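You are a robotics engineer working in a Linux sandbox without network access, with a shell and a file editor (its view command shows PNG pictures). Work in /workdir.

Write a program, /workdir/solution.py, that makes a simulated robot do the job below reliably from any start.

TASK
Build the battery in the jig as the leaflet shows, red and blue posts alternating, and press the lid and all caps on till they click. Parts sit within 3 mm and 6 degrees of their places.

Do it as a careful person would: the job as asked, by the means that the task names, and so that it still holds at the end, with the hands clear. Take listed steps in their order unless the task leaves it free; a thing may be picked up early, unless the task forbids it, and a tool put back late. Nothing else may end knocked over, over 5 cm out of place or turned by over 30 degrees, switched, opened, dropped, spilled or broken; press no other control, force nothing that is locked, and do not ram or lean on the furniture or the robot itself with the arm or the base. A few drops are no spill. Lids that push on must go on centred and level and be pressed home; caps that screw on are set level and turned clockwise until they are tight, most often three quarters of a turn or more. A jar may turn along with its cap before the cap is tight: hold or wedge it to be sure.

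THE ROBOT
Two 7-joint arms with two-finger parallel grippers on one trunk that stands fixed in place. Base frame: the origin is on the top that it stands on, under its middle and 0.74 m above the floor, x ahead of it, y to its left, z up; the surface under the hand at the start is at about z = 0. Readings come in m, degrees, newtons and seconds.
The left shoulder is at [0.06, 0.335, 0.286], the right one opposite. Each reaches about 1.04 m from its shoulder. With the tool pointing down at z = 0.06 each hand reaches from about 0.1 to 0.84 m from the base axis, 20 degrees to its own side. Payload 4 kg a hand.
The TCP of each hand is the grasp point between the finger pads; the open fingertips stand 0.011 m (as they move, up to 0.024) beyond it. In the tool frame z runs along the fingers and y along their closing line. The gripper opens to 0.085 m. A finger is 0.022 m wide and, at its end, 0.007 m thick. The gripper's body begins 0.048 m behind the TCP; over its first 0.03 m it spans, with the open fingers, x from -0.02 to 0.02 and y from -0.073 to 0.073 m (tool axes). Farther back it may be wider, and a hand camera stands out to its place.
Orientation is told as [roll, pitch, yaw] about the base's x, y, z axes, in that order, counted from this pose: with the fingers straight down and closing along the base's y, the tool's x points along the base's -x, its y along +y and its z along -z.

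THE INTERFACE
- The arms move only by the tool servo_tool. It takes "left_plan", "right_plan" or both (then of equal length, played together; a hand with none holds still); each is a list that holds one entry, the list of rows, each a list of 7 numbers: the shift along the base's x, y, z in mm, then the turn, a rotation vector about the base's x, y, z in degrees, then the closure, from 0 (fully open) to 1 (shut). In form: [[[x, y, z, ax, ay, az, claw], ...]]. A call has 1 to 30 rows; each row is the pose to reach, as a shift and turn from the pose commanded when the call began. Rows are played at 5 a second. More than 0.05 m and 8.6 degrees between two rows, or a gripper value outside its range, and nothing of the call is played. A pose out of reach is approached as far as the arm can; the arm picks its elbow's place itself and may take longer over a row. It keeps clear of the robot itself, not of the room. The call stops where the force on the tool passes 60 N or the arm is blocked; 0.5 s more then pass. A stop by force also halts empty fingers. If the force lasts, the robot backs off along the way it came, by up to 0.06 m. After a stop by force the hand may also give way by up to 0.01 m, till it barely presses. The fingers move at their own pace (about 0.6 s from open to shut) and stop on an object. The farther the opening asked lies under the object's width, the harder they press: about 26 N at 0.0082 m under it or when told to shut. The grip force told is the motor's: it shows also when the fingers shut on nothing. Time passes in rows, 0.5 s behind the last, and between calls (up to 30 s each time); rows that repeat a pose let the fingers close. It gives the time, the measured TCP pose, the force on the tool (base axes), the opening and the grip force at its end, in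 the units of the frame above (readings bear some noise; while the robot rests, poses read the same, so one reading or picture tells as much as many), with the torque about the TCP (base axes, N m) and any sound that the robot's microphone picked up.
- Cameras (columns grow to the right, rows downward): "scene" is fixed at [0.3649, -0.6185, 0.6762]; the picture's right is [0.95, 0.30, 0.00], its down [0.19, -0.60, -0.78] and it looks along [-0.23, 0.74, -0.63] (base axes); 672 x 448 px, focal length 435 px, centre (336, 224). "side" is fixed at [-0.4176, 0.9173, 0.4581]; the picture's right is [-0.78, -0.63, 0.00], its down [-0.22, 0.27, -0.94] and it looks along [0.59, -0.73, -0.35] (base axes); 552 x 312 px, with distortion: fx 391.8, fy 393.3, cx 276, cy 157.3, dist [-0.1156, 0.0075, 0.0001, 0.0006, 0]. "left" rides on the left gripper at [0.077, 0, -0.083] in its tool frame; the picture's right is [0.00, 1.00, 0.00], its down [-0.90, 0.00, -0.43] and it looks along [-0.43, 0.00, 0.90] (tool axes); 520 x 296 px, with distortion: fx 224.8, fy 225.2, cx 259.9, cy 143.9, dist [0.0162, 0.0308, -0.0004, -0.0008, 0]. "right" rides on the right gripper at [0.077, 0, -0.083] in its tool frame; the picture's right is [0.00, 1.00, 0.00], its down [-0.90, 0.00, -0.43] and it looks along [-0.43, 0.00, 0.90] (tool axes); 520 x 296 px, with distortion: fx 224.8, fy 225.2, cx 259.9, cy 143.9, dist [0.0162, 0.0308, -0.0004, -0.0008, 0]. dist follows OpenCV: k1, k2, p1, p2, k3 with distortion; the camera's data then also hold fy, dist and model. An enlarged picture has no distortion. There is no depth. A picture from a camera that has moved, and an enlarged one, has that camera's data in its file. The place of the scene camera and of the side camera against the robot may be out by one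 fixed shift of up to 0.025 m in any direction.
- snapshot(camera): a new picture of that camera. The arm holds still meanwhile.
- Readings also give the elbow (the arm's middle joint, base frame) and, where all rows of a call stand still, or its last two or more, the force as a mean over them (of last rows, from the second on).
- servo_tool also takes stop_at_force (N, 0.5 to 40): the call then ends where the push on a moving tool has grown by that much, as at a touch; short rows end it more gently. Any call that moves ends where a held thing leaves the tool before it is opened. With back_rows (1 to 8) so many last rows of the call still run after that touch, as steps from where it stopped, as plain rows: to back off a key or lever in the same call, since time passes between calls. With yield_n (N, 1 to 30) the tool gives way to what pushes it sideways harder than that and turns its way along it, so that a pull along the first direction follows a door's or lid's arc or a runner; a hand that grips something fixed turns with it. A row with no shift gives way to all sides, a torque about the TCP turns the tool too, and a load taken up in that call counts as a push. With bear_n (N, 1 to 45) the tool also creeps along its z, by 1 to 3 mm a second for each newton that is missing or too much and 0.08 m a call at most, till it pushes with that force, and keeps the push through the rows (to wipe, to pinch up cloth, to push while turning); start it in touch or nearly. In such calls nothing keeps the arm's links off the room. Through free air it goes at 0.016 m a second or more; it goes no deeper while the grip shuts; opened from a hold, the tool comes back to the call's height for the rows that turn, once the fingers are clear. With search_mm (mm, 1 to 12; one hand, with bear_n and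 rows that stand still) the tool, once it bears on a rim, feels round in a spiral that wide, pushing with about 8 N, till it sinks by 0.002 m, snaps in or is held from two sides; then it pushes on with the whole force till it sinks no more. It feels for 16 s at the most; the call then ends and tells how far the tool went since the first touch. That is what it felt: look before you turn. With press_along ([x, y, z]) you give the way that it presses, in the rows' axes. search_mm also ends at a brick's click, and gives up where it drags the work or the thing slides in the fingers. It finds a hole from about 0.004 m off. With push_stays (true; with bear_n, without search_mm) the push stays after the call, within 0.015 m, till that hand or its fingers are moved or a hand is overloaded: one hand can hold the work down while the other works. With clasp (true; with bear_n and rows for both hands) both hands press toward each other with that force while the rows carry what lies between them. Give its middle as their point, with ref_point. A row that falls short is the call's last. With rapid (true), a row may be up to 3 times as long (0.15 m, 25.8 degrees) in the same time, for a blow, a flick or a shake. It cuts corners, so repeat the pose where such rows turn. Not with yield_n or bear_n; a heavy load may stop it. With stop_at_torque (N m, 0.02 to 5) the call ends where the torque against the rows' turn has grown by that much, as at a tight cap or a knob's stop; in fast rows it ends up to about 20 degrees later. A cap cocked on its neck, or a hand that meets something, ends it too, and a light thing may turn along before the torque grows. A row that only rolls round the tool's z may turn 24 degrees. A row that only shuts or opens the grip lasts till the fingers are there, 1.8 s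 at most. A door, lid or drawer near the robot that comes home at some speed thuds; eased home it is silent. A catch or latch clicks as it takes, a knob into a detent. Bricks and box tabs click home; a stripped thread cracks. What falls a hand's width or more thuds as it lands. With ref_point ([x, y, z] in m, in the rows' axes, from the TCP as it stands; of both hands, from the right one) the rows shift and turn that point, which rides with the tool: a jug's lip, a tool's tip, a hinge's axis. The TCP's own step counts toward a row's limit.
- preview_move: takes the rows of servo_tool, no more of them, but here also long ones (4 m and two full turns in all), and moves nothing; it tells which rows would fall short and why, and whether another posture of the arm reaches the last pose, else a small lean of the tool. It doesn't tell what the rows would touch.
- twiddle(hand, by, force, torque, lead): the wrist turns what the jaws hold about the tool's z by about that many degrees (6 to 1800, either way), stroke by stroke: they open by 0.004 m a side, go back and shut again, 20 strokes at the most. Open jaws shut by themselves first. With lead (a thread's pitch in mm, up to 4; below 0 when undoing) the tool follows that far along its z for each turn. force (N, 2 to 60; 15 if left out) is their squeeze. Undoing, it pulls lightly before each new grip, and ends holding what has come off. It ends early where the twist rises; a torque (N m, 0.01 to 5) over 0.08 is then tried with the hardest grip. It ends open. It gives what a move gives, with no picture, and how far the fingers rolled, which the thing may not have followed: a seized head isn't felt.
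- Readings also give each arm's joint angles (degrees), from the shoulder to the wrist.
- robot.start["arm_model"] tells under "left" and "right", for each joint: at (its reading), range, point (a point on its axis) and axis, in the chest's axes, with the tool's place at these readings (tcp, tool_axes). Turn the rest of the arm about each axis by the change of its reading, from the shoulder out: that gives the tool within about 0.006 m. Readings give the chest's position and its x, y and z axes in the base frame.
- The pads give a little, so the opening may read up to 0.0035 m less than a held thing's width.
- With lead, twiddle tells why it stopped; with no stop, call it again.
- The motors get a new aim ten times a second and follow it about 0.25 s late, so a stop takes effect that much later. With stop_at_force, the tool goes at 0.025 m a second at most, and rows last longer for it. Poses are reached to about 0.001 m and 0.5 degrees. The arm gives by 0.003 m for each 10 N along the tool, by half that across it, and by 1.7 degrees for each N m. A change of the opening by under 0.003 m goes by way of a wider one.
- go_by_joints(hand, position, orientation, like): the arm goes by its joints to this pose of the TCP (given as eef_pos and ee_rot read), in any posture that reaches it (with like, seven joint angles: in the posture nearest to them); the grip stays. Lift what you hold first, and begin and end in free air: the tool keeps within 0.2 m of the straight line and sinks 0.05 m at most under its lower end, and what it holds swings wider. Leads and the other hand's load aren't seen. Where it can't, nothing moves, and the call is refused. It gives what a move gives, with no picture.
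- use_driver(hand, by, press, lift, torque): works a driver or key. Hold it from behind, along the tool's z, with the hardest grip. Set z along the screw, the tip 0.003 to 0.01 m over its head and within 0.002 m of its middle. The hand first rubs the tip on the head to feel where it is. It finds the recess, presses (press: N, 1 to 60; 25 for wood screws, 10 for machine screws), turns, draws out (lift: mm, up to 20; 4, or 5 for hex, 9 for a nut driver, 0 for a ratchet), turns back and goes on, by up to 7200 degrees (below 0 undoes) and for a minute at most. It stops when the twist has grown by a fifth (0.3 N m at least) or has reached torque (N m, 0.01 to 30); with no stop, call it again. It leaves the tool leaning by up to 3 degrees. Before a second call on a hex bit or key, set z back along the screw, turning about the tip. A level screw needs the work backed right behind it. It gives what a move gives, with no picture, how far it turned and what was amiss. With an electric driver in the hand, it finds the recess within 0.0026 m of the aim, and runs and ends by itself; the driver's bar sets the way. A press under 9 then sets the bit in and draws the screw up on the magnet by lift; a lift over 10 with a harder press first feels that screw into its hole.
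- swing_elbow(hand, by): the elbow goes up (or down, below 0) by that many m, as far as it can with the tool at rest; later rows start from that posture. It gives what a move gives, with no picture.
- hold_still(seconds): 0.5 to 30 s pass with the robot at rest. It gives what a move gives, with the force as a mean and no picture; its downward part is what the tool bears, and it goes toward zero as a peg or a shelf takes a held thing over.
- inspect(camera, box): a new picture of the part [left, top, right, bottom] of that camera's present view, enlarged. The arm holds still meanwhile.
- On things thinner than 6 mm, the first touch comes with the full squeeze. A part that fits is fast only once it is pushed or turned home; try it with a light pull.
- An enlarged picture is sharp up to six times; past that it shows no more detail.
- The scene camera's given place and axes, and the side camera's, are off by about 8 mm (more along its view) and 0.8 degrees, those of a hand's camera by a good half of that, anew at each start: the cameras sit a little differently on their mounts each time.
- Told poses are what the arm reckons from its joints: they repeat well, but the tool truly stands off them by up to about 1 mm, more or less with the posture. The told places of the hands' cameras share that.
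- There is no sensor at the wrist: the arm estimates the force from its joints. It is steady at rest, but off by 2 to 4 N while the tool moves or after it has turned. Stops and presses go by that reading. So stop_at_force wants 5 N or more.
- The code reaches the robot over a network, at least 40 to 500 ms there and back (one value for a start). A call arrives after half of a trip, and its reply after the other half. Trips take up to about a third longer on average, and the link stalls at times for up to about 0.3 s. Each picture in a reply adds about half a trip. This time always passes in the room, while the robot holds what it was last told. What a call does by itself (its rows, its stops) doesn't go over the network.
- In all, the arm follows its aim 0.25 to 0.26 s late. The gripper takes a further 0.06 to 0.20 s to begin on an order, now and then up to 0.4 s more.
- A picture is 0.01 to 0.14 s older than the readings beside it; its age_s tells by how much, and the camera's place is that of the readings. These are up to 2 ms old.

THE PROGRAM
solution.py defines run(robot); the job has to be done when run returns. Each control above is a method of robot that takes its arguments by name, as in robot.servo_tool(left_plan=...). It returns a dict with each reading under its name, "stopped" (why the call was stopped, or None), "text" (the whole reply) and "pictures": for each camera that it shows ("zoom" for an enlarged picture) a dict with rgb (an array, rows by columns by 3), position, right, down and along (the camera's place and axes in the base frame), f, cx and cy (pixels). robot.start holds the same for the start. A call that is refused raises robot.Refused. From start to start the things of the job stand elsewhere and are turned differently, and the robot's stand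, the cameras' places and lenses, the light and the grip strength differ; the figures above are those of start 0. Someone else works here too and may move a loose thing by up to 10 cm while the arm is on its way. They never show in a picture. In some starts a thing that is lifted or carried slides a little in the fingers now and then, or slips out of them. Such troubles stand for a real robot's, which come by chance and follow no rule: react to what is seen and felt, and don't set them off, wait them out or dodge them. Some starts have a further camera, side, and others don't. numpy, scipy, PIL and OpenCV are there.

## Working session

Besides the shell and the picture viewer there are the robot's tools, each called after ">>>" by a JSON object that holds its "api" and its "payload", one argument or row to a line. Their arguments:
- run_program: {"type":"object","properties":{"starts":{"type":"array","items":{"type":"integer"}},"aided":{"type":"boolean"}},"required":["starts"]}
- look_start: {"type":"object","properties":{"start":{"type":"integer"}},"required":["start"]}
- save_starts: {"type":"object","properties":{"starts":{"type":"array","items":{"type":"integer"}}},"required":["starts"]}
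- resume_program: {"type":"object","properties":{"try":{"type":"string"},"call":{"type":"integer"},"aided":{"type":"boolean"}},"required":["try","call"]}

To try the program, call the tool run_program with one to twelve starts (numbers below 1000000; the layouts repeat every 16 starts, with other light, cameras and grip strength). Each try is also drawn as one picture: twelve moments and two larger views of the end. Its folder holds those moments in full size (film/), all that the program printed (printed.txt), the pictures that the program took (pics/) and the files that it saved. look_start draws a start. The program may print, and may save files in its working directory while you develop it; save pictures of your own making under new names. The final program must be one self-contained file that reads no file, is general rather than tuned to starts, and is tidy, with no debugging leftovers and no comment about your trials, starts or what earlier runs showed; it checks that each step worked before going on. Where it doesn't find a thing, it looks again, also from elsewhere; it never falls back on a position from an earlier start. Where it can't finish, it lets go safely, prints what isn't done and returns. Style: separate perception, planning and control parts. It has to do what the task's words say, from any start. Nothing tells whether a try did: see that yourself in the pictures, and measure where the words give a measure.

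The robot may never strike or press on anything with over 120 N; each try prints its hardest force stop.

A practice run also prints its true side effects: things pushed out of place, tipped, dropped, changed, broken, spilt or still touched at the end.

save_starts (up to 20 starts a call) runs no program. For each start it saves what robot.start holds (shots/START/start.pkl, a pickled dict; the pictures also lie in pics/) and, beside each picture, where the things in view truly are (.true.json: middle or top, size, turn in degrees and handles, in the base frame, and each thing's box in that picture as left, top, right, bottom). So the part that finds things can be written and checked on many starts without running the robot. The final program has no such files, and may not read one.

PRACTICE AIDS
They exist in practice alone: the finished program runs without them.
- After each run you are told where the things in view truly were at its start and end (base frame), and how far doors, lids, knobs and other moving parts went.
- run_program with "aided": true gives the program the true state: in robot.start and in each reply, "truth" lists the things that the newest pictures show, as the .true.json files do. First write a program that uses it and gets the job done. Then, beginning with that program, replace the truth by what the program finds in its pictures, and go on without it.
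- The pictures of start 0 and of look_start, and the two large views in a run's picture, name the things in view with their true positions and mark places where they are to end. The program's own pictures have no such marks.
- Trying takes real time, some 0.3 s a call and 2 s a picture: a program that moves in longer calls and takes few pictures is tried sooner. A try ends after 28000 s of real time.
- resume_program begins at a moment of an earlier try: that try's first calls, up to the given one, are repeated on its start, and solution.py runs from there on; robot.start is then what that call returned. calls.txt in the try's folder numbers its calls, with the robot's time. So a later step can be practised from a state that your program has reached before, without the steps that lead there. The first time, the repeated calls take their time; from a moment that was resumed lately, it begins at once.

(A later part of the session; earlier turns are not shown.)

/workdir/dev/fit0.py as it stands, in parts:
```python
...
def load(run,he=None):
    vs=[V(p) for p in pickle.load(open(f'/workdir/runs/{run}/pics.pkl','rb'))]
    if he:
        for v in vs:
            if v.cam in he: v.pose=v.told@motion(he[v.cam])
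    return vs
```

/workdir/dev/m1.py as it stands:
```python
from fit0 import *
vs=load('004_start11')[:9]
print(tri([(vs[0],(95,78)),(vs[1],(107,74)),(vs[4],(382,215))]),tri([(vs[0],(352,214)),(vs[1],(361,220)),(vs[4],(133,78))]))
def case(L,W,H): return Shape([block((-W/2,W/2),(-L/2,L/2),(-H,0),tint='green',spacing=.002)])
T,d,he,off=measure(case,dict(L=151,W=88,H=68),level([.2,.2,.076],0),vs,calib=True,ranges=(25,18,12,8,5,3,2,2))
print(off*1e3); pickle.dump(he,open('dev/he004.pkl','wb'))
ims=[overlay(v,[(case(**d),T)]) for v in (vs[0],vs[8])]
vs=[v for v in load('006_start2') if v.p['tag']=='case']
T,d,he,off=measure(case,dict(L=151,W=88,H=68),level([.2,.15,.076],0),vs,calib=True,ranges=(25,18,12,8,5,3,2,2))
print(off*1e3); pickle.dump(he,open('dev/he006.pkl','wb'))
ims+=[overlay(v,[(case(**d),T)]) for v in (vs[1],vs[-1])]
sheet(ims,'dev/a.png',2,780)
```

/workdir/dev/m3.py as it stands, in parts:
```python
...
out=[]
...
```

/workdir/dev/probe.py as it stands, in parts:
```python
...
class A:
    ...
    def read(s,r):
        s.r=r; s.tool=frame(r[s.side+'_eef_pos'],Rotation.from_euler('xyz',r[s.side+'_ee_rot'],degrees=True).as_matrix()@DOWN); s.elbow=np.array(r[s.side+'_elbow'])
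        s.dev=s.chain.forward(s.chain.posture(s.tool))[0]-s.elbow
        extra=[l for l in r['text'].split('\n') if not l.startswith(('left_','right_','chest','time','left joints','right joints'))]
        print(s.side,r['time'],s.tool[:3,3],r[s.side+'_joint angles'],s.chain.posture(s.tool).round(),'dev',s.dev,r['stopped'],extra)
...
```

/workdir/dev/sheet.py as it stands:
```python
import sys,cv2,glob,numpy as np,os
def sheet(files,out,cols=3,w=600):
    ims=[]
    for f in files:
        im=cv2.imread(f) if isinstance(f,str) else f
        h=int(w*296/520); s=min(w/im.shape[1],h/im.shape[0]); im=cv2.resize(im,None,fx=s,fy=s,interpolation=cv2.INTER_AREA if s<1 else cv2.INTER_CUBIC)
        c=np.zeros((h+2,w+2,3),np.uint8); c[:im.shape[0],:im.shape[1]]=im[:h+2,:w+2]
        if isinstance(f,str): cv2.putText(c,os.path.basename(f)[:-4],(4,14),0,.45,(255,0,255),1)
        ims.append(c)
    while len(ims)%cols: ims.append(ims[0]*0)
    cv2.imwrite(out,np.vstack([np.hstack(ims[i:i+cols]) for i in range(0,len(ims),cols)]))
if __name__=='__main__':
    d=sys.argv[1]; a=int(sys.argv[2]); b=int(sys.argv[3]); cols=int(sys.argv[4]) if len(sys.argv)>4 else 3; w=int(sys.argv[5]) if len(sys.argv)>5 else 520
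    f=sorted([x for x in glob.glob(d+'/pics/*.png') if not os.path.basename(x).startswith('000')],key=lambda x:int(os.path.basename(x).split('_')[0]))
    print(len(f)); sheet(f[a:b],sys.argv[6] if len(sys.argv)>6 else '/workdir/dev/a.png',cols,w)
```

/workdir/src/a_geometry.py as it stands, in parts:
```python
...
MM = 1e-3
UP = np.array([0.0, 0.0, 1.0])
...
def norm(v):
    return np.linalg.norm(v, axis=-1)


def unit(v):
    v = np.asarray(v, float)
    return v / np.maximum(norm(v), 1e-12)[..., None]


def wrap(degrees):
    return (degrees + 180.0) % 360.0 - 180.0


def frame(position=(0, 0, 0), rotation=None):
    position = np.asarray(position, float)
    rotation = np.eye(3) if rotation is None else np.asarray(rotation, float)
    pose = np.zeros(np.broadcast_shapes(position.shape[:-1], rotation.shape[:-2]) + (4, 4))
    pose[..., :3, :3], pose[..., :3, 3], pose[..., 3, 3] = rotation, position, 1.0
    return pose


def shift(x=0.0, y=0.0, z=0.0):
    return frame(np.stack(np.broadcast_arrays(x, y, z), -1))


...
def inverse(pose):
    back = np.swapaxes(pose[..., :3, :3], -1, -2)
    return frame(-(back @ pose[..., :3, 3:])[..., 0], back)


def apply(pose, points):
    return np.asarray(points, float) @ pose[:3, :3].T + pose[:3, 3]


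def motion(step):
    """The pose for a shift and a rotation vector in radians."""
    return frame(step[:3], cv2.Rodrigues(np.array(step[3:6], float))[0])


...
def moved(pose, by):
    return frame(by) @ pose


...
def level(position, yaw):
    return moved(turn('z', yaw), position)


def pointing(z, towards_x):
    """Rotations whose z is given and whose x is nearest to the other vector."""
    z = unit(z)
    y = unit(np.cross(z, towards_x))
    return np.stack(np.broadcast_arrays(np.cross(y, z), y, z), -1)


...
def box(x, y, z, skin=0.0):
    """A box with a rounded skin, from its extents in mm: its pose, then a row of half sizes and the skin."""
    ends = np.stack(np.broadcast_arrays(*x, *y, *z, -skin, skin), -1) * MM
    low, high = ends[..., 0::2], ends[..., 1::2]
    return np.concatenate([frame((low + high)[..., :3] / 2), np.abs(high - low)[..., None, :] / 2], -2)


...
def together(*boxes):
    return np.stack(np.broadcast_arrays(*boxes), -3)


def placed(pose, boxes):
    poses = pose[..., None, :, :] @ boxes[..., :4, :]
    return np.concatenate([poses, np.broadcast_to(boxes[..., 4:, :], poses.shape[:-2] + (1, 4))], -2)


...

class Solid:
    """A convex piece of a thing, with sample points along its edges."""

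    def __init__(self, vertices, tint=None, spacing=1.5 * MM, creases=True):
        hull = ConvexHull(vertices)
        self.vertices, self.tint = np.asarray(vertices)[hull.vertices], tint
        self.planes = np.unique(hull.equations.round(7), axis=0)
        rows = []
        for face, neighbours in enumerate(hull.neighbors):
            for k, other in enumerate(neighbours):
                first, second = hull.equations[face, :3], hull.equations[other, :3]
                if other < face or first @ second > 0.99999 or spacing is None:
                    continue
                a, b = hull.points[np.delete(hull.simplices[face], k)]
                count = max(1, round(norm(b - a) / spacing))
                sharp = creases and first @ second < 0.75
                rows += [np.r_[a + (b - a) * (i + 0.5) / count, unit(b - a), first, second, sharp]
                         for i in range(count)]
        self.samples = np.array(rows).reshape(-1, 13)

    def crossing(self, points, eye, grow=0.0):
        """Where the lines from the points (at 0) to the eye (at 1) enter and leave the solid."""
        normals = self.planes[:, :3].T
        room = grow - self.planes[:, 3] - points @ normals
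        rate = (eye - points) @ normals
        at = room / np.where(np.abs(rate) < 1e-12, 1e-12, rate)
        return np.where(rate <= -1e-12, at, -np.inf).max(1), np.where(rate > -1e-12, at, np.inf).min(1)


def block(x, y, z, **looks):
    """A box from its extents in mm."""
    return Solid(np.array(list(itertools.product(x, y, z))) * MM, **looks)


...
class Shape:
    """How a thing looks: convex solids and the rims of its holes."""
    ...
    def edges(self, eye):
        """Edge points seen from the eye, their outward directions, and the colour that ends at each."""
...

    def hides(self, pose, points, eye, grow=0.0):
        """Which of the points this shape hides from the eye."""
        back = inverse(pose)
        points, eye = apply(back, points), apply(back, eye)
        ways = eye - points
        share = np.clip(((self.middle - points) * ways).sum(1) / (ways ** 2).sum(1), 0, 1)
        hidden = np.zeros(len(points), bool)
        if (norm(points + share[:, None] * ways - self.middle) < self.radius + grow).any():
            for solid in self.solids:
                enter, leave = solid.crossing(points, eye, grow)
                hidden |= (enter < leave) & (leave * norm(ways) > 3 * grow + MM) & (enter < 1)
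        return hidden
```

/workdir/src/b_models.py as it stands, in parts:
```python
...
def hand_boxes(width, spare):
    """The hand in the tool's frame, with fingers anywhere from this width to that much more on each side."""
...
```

View /workdir/dev/a.png

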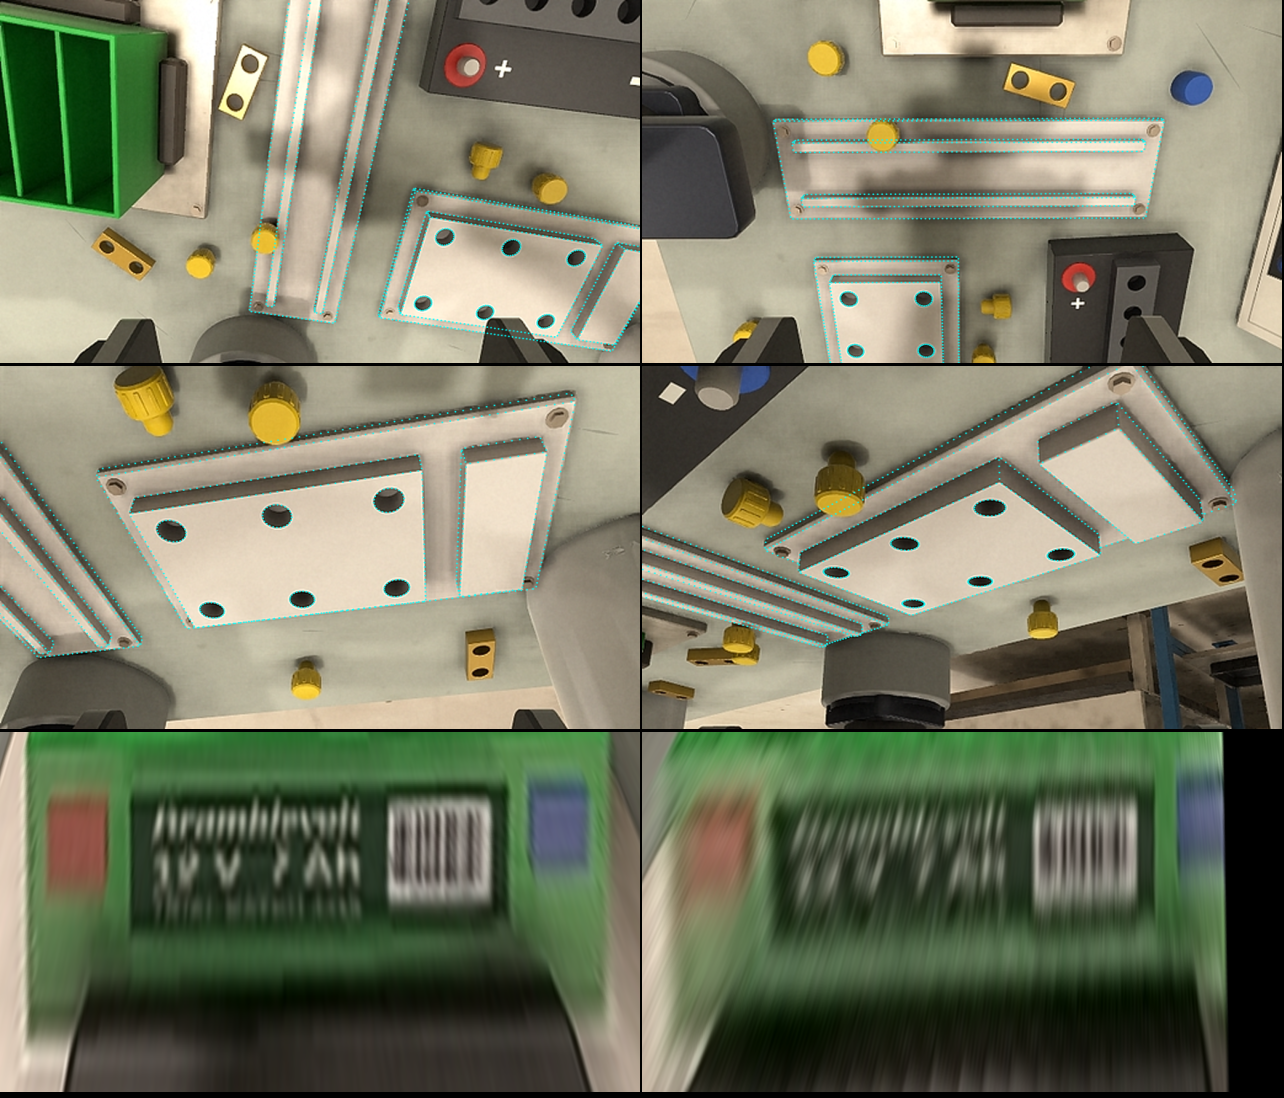

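```bash
cd /workdir
python3 - <<'E'
s=open('/workdir/src/a_geometry.py').read()
i=s.index("\n    def hides(self")
s=s[:i]
s=s.replace('''    def crossing(self, points, eye, grow=0.0):''','''    def crossing(self, points, eye):''').replace("room = grow - self.planes[:, 3] - points @ normals","room = -self.planes[:, 3] - points @ normals")
s=s.replace("class Solid:",'''def blocked(points, eyes, boxes, grow=0.0):
    """For each box and each point, whether the box lies between the point and its eye."""
    way = eyes - np.atleast_2d(points)
    start = (points + 2 * MM * unit(way) - boxes[:, None, :3, 3]) @ boxes[:, :3, :3]
    way = way @ boxes[:, :3, :3] + 1e-12
    half = boxes[:, 4:, :3] + boxes[:, 4:, 3:] + grow
    a, b = (-half - start) / way, (half - start) / way
    enter, leave = np.minimum(a, b).max(-1), np.maximum(a, b).min(-1)
    return (enter < leave) & (leave > 0) & (enter < 1)


class Solid:''')
open('/workdir/src/a_geometry.py','w').write(s)
E
grep -n "def \|Shape(" dev/m1.py dev/m2.py dev/m3.py | cut -c1-420
cat > src/c_perception.py <<'E'
# ======================================================================================================
# Perception
# ======================================================================================================

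HUES = {'yellow': (46, 19), 'red': (2, 16), 'blue': (220, 24), 'green': (122, 32)}
TINTED = 0.42


def tint_of(rgb, tint):
    """How strongly pixels show a colour, from 0 to 1."""
    hue, saturation, value = np.moveaxis(cv2.cvtColor(rgb, cv2.COLOR_RGB2HSV), -1, 0)
    middle, width = HUES[tint]
    return saturation * value / (value + 10) * np.clip((width + 5 - np.abs(wrap(hue - middle))) / 5, 0, 1)


def told_pose(picture):
    u, _, vt = np.linalg.svd(np.c_[picture['right'], picture['down'], picture['along']])
    return frame(picture['position'], u @ vt)


class Camera:
    """A hand's camera. Its mount is how it truly sits against its told place; the case calibrates that."""

    def __init__(self, picture, tool):
        self.on_tool = inverse(tool) @ told_pose(picture)
        self.focal, self.centre = picture['f'], np.array([picture['cx'], picture['cy']])
        self.size = np.array(picture['rgb'].shape[1::-1])
        self.mount = np.zeros(6)

    def pixels(self, tools, points):
        """Where the points show from each tool pose, and how far ahead of the lens they are."""
        poses = tools @ self.on_tool @ motion(self.mount)
        local = (points - poses[..., None, :3, 3]) @ poses[..., :3, :3]
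        depth = np.maximum(local[..., 2:], MM)
        return local[..., :2] / depth * self.focal + self.centre, depth[..., 0]


class View:
    """One picture without distortion, with the boxes of the robot as it stood."""

    def __init__(self, picture, camera, robot):
        self.rgb, self.camera, self.robot = picture['rgb'], camera, robot
        self.told = told_pose(picture)
        self.focal, self.centre = picture['f'], np.array([picture['cx'], picture['cy']]) - 0.5
        self.size = np.array(self.rgb.shape[1::-1])

    @property
    def pose(self):
        return self.told @ motion(self.camera.mount)

    @property
    def eye(self):
        return self.pose[:3, 3]

    @functools.lru_cache(maxsize=24)
    def smooth(self):
        return cv2.GaussianBlur(self.rgb.astype(np.float32), (0, 0), 0.8)

    def mask(self, tint):
        return (tint_of(self.smooth(), tint) > TINTED).astype(np.uint8)

    def project(self, points):
        local = apply(inverse(self.pose), points)
        return local[..., :2] / np.maximum(local[..., 2:], 1e-6) * self.focal + self.centre

    def rays(self, pixels):
        return unit(np.c_[(pixels - self.centre) / self.focal, np.ones(len(pixels))] @ self.pose[:3, :3].T)

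    def colours(self, points):
        return cv2.remap(self.smooth(), self.project(points).astype(np.float32), None, cv2.INTER_LINEAR)

    def pixel_size(self, point):
        return norm(point - self.eye) / self.focal

    def frames(self, points, margin=2):
        pixels = self.project(points)
        return ((pixels > margin) & (pixels < self.size - 1 - margin)).all(-1)

    def shows(self, points, boxes, margin=2):
        """Which points lie in the picture with neither the robot nor one of the boxes before them."""
        shown = self.frames(points, margin)
        if shown.any():
            boxes, points = np.concatenate([boxes, self.robot]), points[shown]
            middle = points.mean(0)
            boxes = boxes[blocked(middle, self.eye, boxes, norm(points - middle).max() + 2 * MM)[:, 0]]
            shown[shown] = ~blocked(points, self.eye, boxes).any(0)
        return shown


# ---- Fitting a shape to the edges in pictures ---------------------------------------------------------

def match_edges(shape, pose, view, boxes, reach):
    """The shape's visible edge points, their outward directions, and how far out the picture has each edge.

    That offset is nan where no edge is within reach.
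    """
    points, outward, tints = shape.edges(apply(inverse(pose), view.eye))
    points, outward = apply(pose, points), outward @ pose[:3, :3].T
    pixel = view.pixel_size(apply(pose, shape.middle))
    reach = max(reach, 2 * pixel)
    step = max(pixel / 2, reach / 24)
    shown = view.shows(points, boxes, reach / pixel + 4)
    points, outward, tints = points[shown], outward[shown], tints[shown]
    if not len(points):
        return points, outward, np.zeros(0)
    offsets = np.arange(-round(reach / step) - 5, round(reach / step) + 6) * step
    line = points[:, None] + offsets[:, None] * outward[:, None]
    along = np.cross(outward, unit(view.eye - points))[:, None] * 3 * step
    profile = (view.colours(line - along) + view.colours(line) + view.colours(line + along)) / 3
    offsets, slope = offsets[5:-5], norm(profile[:, 6:-4] - profile[:, 4:-6])
    score = slope / (slope + 6 + 0.06 * profile[:, 5:-5].mean(-1))
    for tint in set(tints) - {''}:
        strength = tint_of(profile[tints == tint], tint)
        score[tints == tint] *= np.clip((strength[:, :-10] - strength[:, 10:]) / 0.3, 0, 1)
    score[:, 1:-1] *= (slope[:, 1:-1] >= slope[:, 2:]) & (slope[:, 1:-1] > slope[:, :-2])
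    score[:, [0, -1]] = 0
    rows, best = np.arange(len(points)), (score * np.exp(-(offsets / reach) ** 2))[:, 1:-1].argmax(1) + 1
    before, peak, after = slope[rows, best - 1], slope[rows, best], slope[rows, best + 1]
    found = offsets[best] + step / 2 * (before - after) / np.minimum(before + after - 2 * peak, -1e-6)
    return points, outward, np.where(score[rows, best] > 0.25, found, np.nan)


def spread(*values):
    """How far a fit may move: along x, y and z in mm, then about them in degrees."""
    return np.r_[np.multiply(values[:3], MM), np.radians(values[3:])]


ANY_WAY = spread(10, 10, 10, 20, 20, 20)
ON_BENCH = spread(30, 30, 0.5, 0.05, 0.05, 20)
MOUNT_PLAY = spread(5, 5, 6, 0.6, 0.6, 0.6)


@dataclass
class Fit:
    pose: np.ndarray
    support: float


def fit(shape, pose, views, boxes, reach, freedom=ANY_WAY, about=None, cameras=()):
    """Moves a pose till the shape's edges lie on those in the views; support is the share that then do.

    The freedom is told in the frame `about`. Each view may shift a little, as the arm's readings do, and the
    mounts of the cameras named are corrected too.
    """
    about = frame(apply(pose, shape.middle)) if about is None else about
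    pixels = [view.pixel_size(about[:3, 3]) for view in views]
    play = [np.full(3, 0.1 * MM + 1e-3 * norm(view.eye - about[:3, 3])) for view in views]
    if len(views) == 1:
        play[0][:] = 1e-6
    prior = np.concatenate([freedom, *play] + [MOUNT_PLAY] * len(cameras)) ** -2.0
    state = np.concatenate([np.zeros(6 + 3 * len(views))] + [camera.mount for camera in cameras])
    mounts = {camera: slice(len(state) - 6 * k - 6, len(state) - 6 * k) for k, camera in enumerate(cameras[::-1])}
    start, support = pose, 0.0
    for reach in np.geomspace(reach, 0.6 * MM, 2 + int(1.7 * np.log2(reach / MM + 1))):
        slopes, misses, scales, weights, looked = [], [], [], [], 0
        for k, view in enumerate(views):
            own = slice(6 + 3 * k, 9 + 3 * k)
            points, outward, miss = match_edges(shape, moved(pose, state[own]), view, boxes, reach)
            looked += len(miss)
            found = np.isfinite(miss)
            points, outward = points[found], outward[found]
            slope = np.zeros((len(points), len(state)))
            slope[:, :6], slope[:, own] = edge_slopes(points, outward, about), outward
            if view.camera in mounts:
                slope[:, mounts[view.camera]] = -edge_slopes(points, outward, view.pose)
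            slopes.append(slope)
            misses.append(miss[found])
            scales.append(np.full(len(points), max(reach / 3, 0.8 * pixels[k])))
            weights.append(np.full(len(points), 100 / max(len(miss), 100)))
        slope, miss, scale, weight = map(np.concatenate, (slopes, misses, scales, weights))
        change = np.zeros(len(state))
        for slackness in (3, 2, 1.5, 1, 1):
            weighted = slope.T * weight / scale ** 2 / (1 + ((miss - slope @ change) / scale / slackness) ** 2) ** 2
            change = np.linalg.solve(weighted @ slope + np.diag(prior), weighted @ miss - prior * state)
        state += change
        pose = about @ motion(state) @ inverse(about) @ start
        for camera, own in mounts.items():
            camera.mount = state[own].copy()
        support = (np.abs(miss - slope @ change) < 1.5 * scale).sum() / max(looked, 30)
    return Fit(pose, support)


def edge_slopes(points, outward, about):
    """How fast edge points move outward for shifts and turns in the given frame."""
    return np.c_[outward @ about[:3, :3], np.cross(points - about[:3, 3], outward) @ about[:3, :3]]


def best_fit(shape, poses, views, boxes, reach, keep=3, **options):
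    """The best of the fits that begin at the most promising of the poses."""
    def promise(pose):
        misses = np.concatenate([match_edges(shape, pose, view, boxes, reach)[2] for view in views])
        return np.nansum(np.exp(-(2 * misses / reach) ** 2)) / max(len(misses), 30)

    poses = sorted(poses, key=promise)[-keep:] if len(poses) > keep else poses
    return max((fit(shape, pose, views, boxes, reach, **options) for pose in poses), key=lambda f: f.support)


# ---- Finding things in wide views ---------------------------------------------------------------------

def meeting(eye_a, rays_a, eye_b, rays_b):
    """Where pairs of rays come closest, and by how much they miss each other."""
    cosine, base = (rays_a * rays_b).sum(-1), eye_b - eye_a
    sine2 = np.maximum(1 - cosine ** 2, 1e-9)
    a = (rays_a @ base - cosine * (rays_b @ base)) / sine2
    b = (cosine * (rays_a @ base) - rays_b @ base) / sine2
    on_a, on_b = eye_a + a[..., None] * rays_a, eye_b + b[..., None] * rays_b
    return (on_a + on_b) / 2, np.where((sine2 > 0.02) & (a > 0.05) & (b > 0.05), norm(on_a - on_b), np.inf)


def textured_points(views):
    """Points of print and texture, from features that two views share."""
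    sift, matcher = cv2.SIFT_create(contrastThreshold=0.025), cv2.BFMatcher()
    features = []
    for view in views:
        keys, descriptors = sift.detectAndCompute(cv2.cvtColor(view.rgb, cv2.COLOR_RGB2GRAY), None)
        if len(keys) > 2:
            features.append((view.eye, view.rays(np.array([key.pt for key in keys])), descriptors))
    cloud = [np.zeros((0, 3))]
    for (eye_a, rays_a, a), (eye_b, rays_b, b) in itertools.combinations(features, 2):
        pairs = np.array([(best.queryIdx, best.trainIdx) for best, second in matcher.knnMatch(a, b, 2)
                          if best.distance < 0.75 * second.distance], int).reshape(-1, 2)
        points, miss = meeting(eye_a, rays_a[pairs[:, 0]], eye_b, rays_b[pairs[:, 1]])
        cloud.append(points[miss < 1.5 * MM])
    return np.vstack(cloud)
E
cat > dev/off.py <<'E'
# offline helpers on top of the final modules
import sys,os,pickle,time,glob,json
sys.path.insert(0,'/workdir/dev')
for _f in sorted(glob.glob('/workdir/src/*.py')): exec(compile(open(_f).read(),_f,'exec'))
from sheet import sheet
np.set_printoptions(precision=4,suppress=True,linewidth=170)
NONE=np.zeros((0,5,4))
def old_views(run):
    ps=pickle.load(open(f'/workdir/runs/{run}/pics.pkl','rb')); cams={}; out=[]
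    for p in ps:
        if p['cam'] not in('left','right'): continue
        tool=p['tool'] if 'tool' in p else frame(p['read'][p['cam']+'_eef_pos'],Rotation.from_euler('xyz',p['read'][p['cam']+'_ee_rot'],degrees=True).as_matrix()@np.diag([-1.,1,-1]))
        w=p['read'][p['cam']+'_grip_width'] if 'read' in p else .085
        c=cams.setdefault(p['cam'],Camera(p,tool)); v=View(p,c,placed(tool,hand_boxes(w,0.)[:7])); v.tag=p['tag']; v.tool=tool; v.width=w; out.append(v)
    return out,cams
def overlay(v,items,scale=2,boxes=NONE):
    im=cv2.resize(v.rgb[...,::-1],None,fx=scale,fy=scale,interpolation=cv2.INTER_CUBIC)
    for sh,T in items:
        P,O,m=match_edges(sh,T,v,boxes,.6*MM); px=v.pixel_size(T[:3,3])
        for p,k in zip(v.project(P),m):
            cv2.circle(im,tuple(np.round(((p+.5)*scale-.5)*8).astype(int)),9,(255,255,0) if abs(k)<max(.3*MM,1.2*px) else (255,0,255),-1,cv2.LINE_AA,3)
    return im
E
cat > dev/m5.py <<'E'
from off import *
vs,cams=old_views('010_start13')
G=dict(tint='green',spacing=3*MM)
CS=Shape([block((-43.4,43.4),(-75.1,75.1),(8,84),**G)])
jig=together(box((-70.5,70.5),(-102.5,102.5),(0,8)),box((-56,56),(-60,60),(0,25.5)),box((-30,30),(-87.7,87.7),(0,25.5)))
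T=level([.2,-.1,0],0); t=time.time()
f=fit(CS,T,vs,placed(T,jig),.015,ON_BENCH,cameras=list(cams.values())); print(f,[c.mount*1e3 for c in cams.values()],time.time()-t)
t=time.time(); X=textured_points(vs); print(len(X),time.time()-t)
X=X[(X[:,2]>-.02)&(X[:,2]<.4)]
im=np.full((500,1400,3),255,np.uint8)
for p in X:
    c=cv2.applyColorMap(np.uint8([[np.clip(p[2]/.3*255,0,255)]]),cv2.COLORMAP_JET)[0,0].tolist()
    cv2.circle(im,(int(400-p[1]*600),int(460-p[0]*600)),2,c,-1); cv2.circle(im,(int(900+p[0]*600),int(460-p[2]*600)),2,c,-1)
H=X[X[:,2]>.02]; rng=np.random.default_rng(0); a,b,c=H[rng.integers(len(H),size=(3,500))]; n=unit(np.cross(b-a,c-a)); inl=abs(H@n.T-(a*n).sum(1))<.002; k=(inl.sum(0)*(abs(n[:,2])<.8)*(norm(n)>.5)).argmax(); I=H[inl[:,k]]
n=np.linalg.svd(I-I.mean(0))[2][2]; n*=np.sign(n[2]); print(len(I),n,np.degrees(np.arccos(n[2])))
B=frame(I.mean(0),pointing(n,UP)); B=B@shift(x=-B[2,3]/B[2,0]); L=apply(inverse(B),I); print(B,L.min(0),L.max(0))
u,w=np.meshgrid(np.linspace(.3,-.3,601),np.linspace(.35,-.03,381)); P=apply(B,np.stack([w,u,0*u],-1))
R=[v.colours(P)[...,::-1].astype(np.uint8) for v in [vs[i] for i in (3,13,14,17)]]
cv2.imwrite('/workdir/dev/a.png',np.vstack([im[:,:1400],np.pad(np.vstack([np.hstack(R[:2]),np.hstack(R[2:])]),((0,0),(0,198),(0,0)))]))
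E
python3 dev/m5.py
```

```text
dev/m1.py:4:def case(L,W,H): return Shape([block((-W/2,W/2),(-L/2,L/2),(-H,0),tint='green',spacing=.002)])
dev/m2.py:4:def link(L,W,H,p,r): return Shape([block((-L/2,L/2),(-W/2,W/2),(-H/2,H/2),tint='yellow',spacing=.001)],[rim(s*p/2,0,f*H/2,r,f) for s in(-1,1) for f in (-1,1)])
dev/m2.py:6:def vent(R,r,rt,rb,h1,ch,cb,H): return Shape([lathe([(rb,-11),(r,-11+cb),(r,h1)],tint='yellow',spacing=.001),lathe([(R,h1),(R,H-ch),(rt,H)],tint='yellow',spacing=.001)])
dev/m2.py:11:def term(R,rt,ch,H): return Shape([lathe([(R,0),(R,H-ch),(rt,H)],tint='blue',spacing=.001)])
dev/m2.py:14:def lid(L,W,H,l,w,h,p,r,tx,ty,tr,td,pr,ph,pt,pc):
dev/m2.py:17:    return Shape(s,[rim(0,(i-2.5)*p,h,r) for i in range(6)])
dev/m2.py:21:def group(L,W,H,px,sl,sw,s0,s1,cr,c1,pr,ph,pt,pc):
dev/m2.py:24:    return Shape(s)
dev/m3.py:5:def lid(L,W,H,l,w,sx,h,p,r,tx,ty,tr,td,pr,ph,pt,pc):
dev/m3.py:8:    return Shape(s,[rim(sx,(i-2.5)*p,h,r) for i in range(6)])
dev/m3.py:11:def group(L,W,H,px,sl,sw,s0,s1,cr,c1,pr,ph,pt,pc,b):
dev/m3.py:16:    return Shape(s)
dev/m3.py:19:def case(L,W,H,t,dt,dz,p,PL,PW,b0,bl,bh,e0,el,gap):
dev/m3.py:24:    return Shape(s)
Fit(pose=array([[ 1.    ,  0.0003, -0.0002,  0.2016],
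       [-0.0003,  1.    , -0.0001, -0.1002],
       [ 0.0002,  0.0001,  1.    , -0.0001],
       [ 0.    ,  0.    ,  0.    ,  1.    ]]), support=np.float64(0.9108225108225109)) [array([ 0.0414,  2.7611, -0.9188, -4.556 ,  2.3487, -6.0683]), array([ 1.7252,  2.3366, -9.842 ,  1.0382,  5.2608, -5.6912])] 0.7028052806854248
518 3.426663875579834
88 [-0.072  -0.0022  0.9974] 4.130325060076045
[[ 0.997  -0.03   -0.072  -0.4259]
 [ 0.0299  0.9996 -0.0022  0.3661]
 [ 0.072   0.      0.9974  0.    ]
 [ 0.      0.      0.      1.    ]] [ 0.9778 -0.0961 -0.0014] [0.9867 0.0621 0.0014]
```

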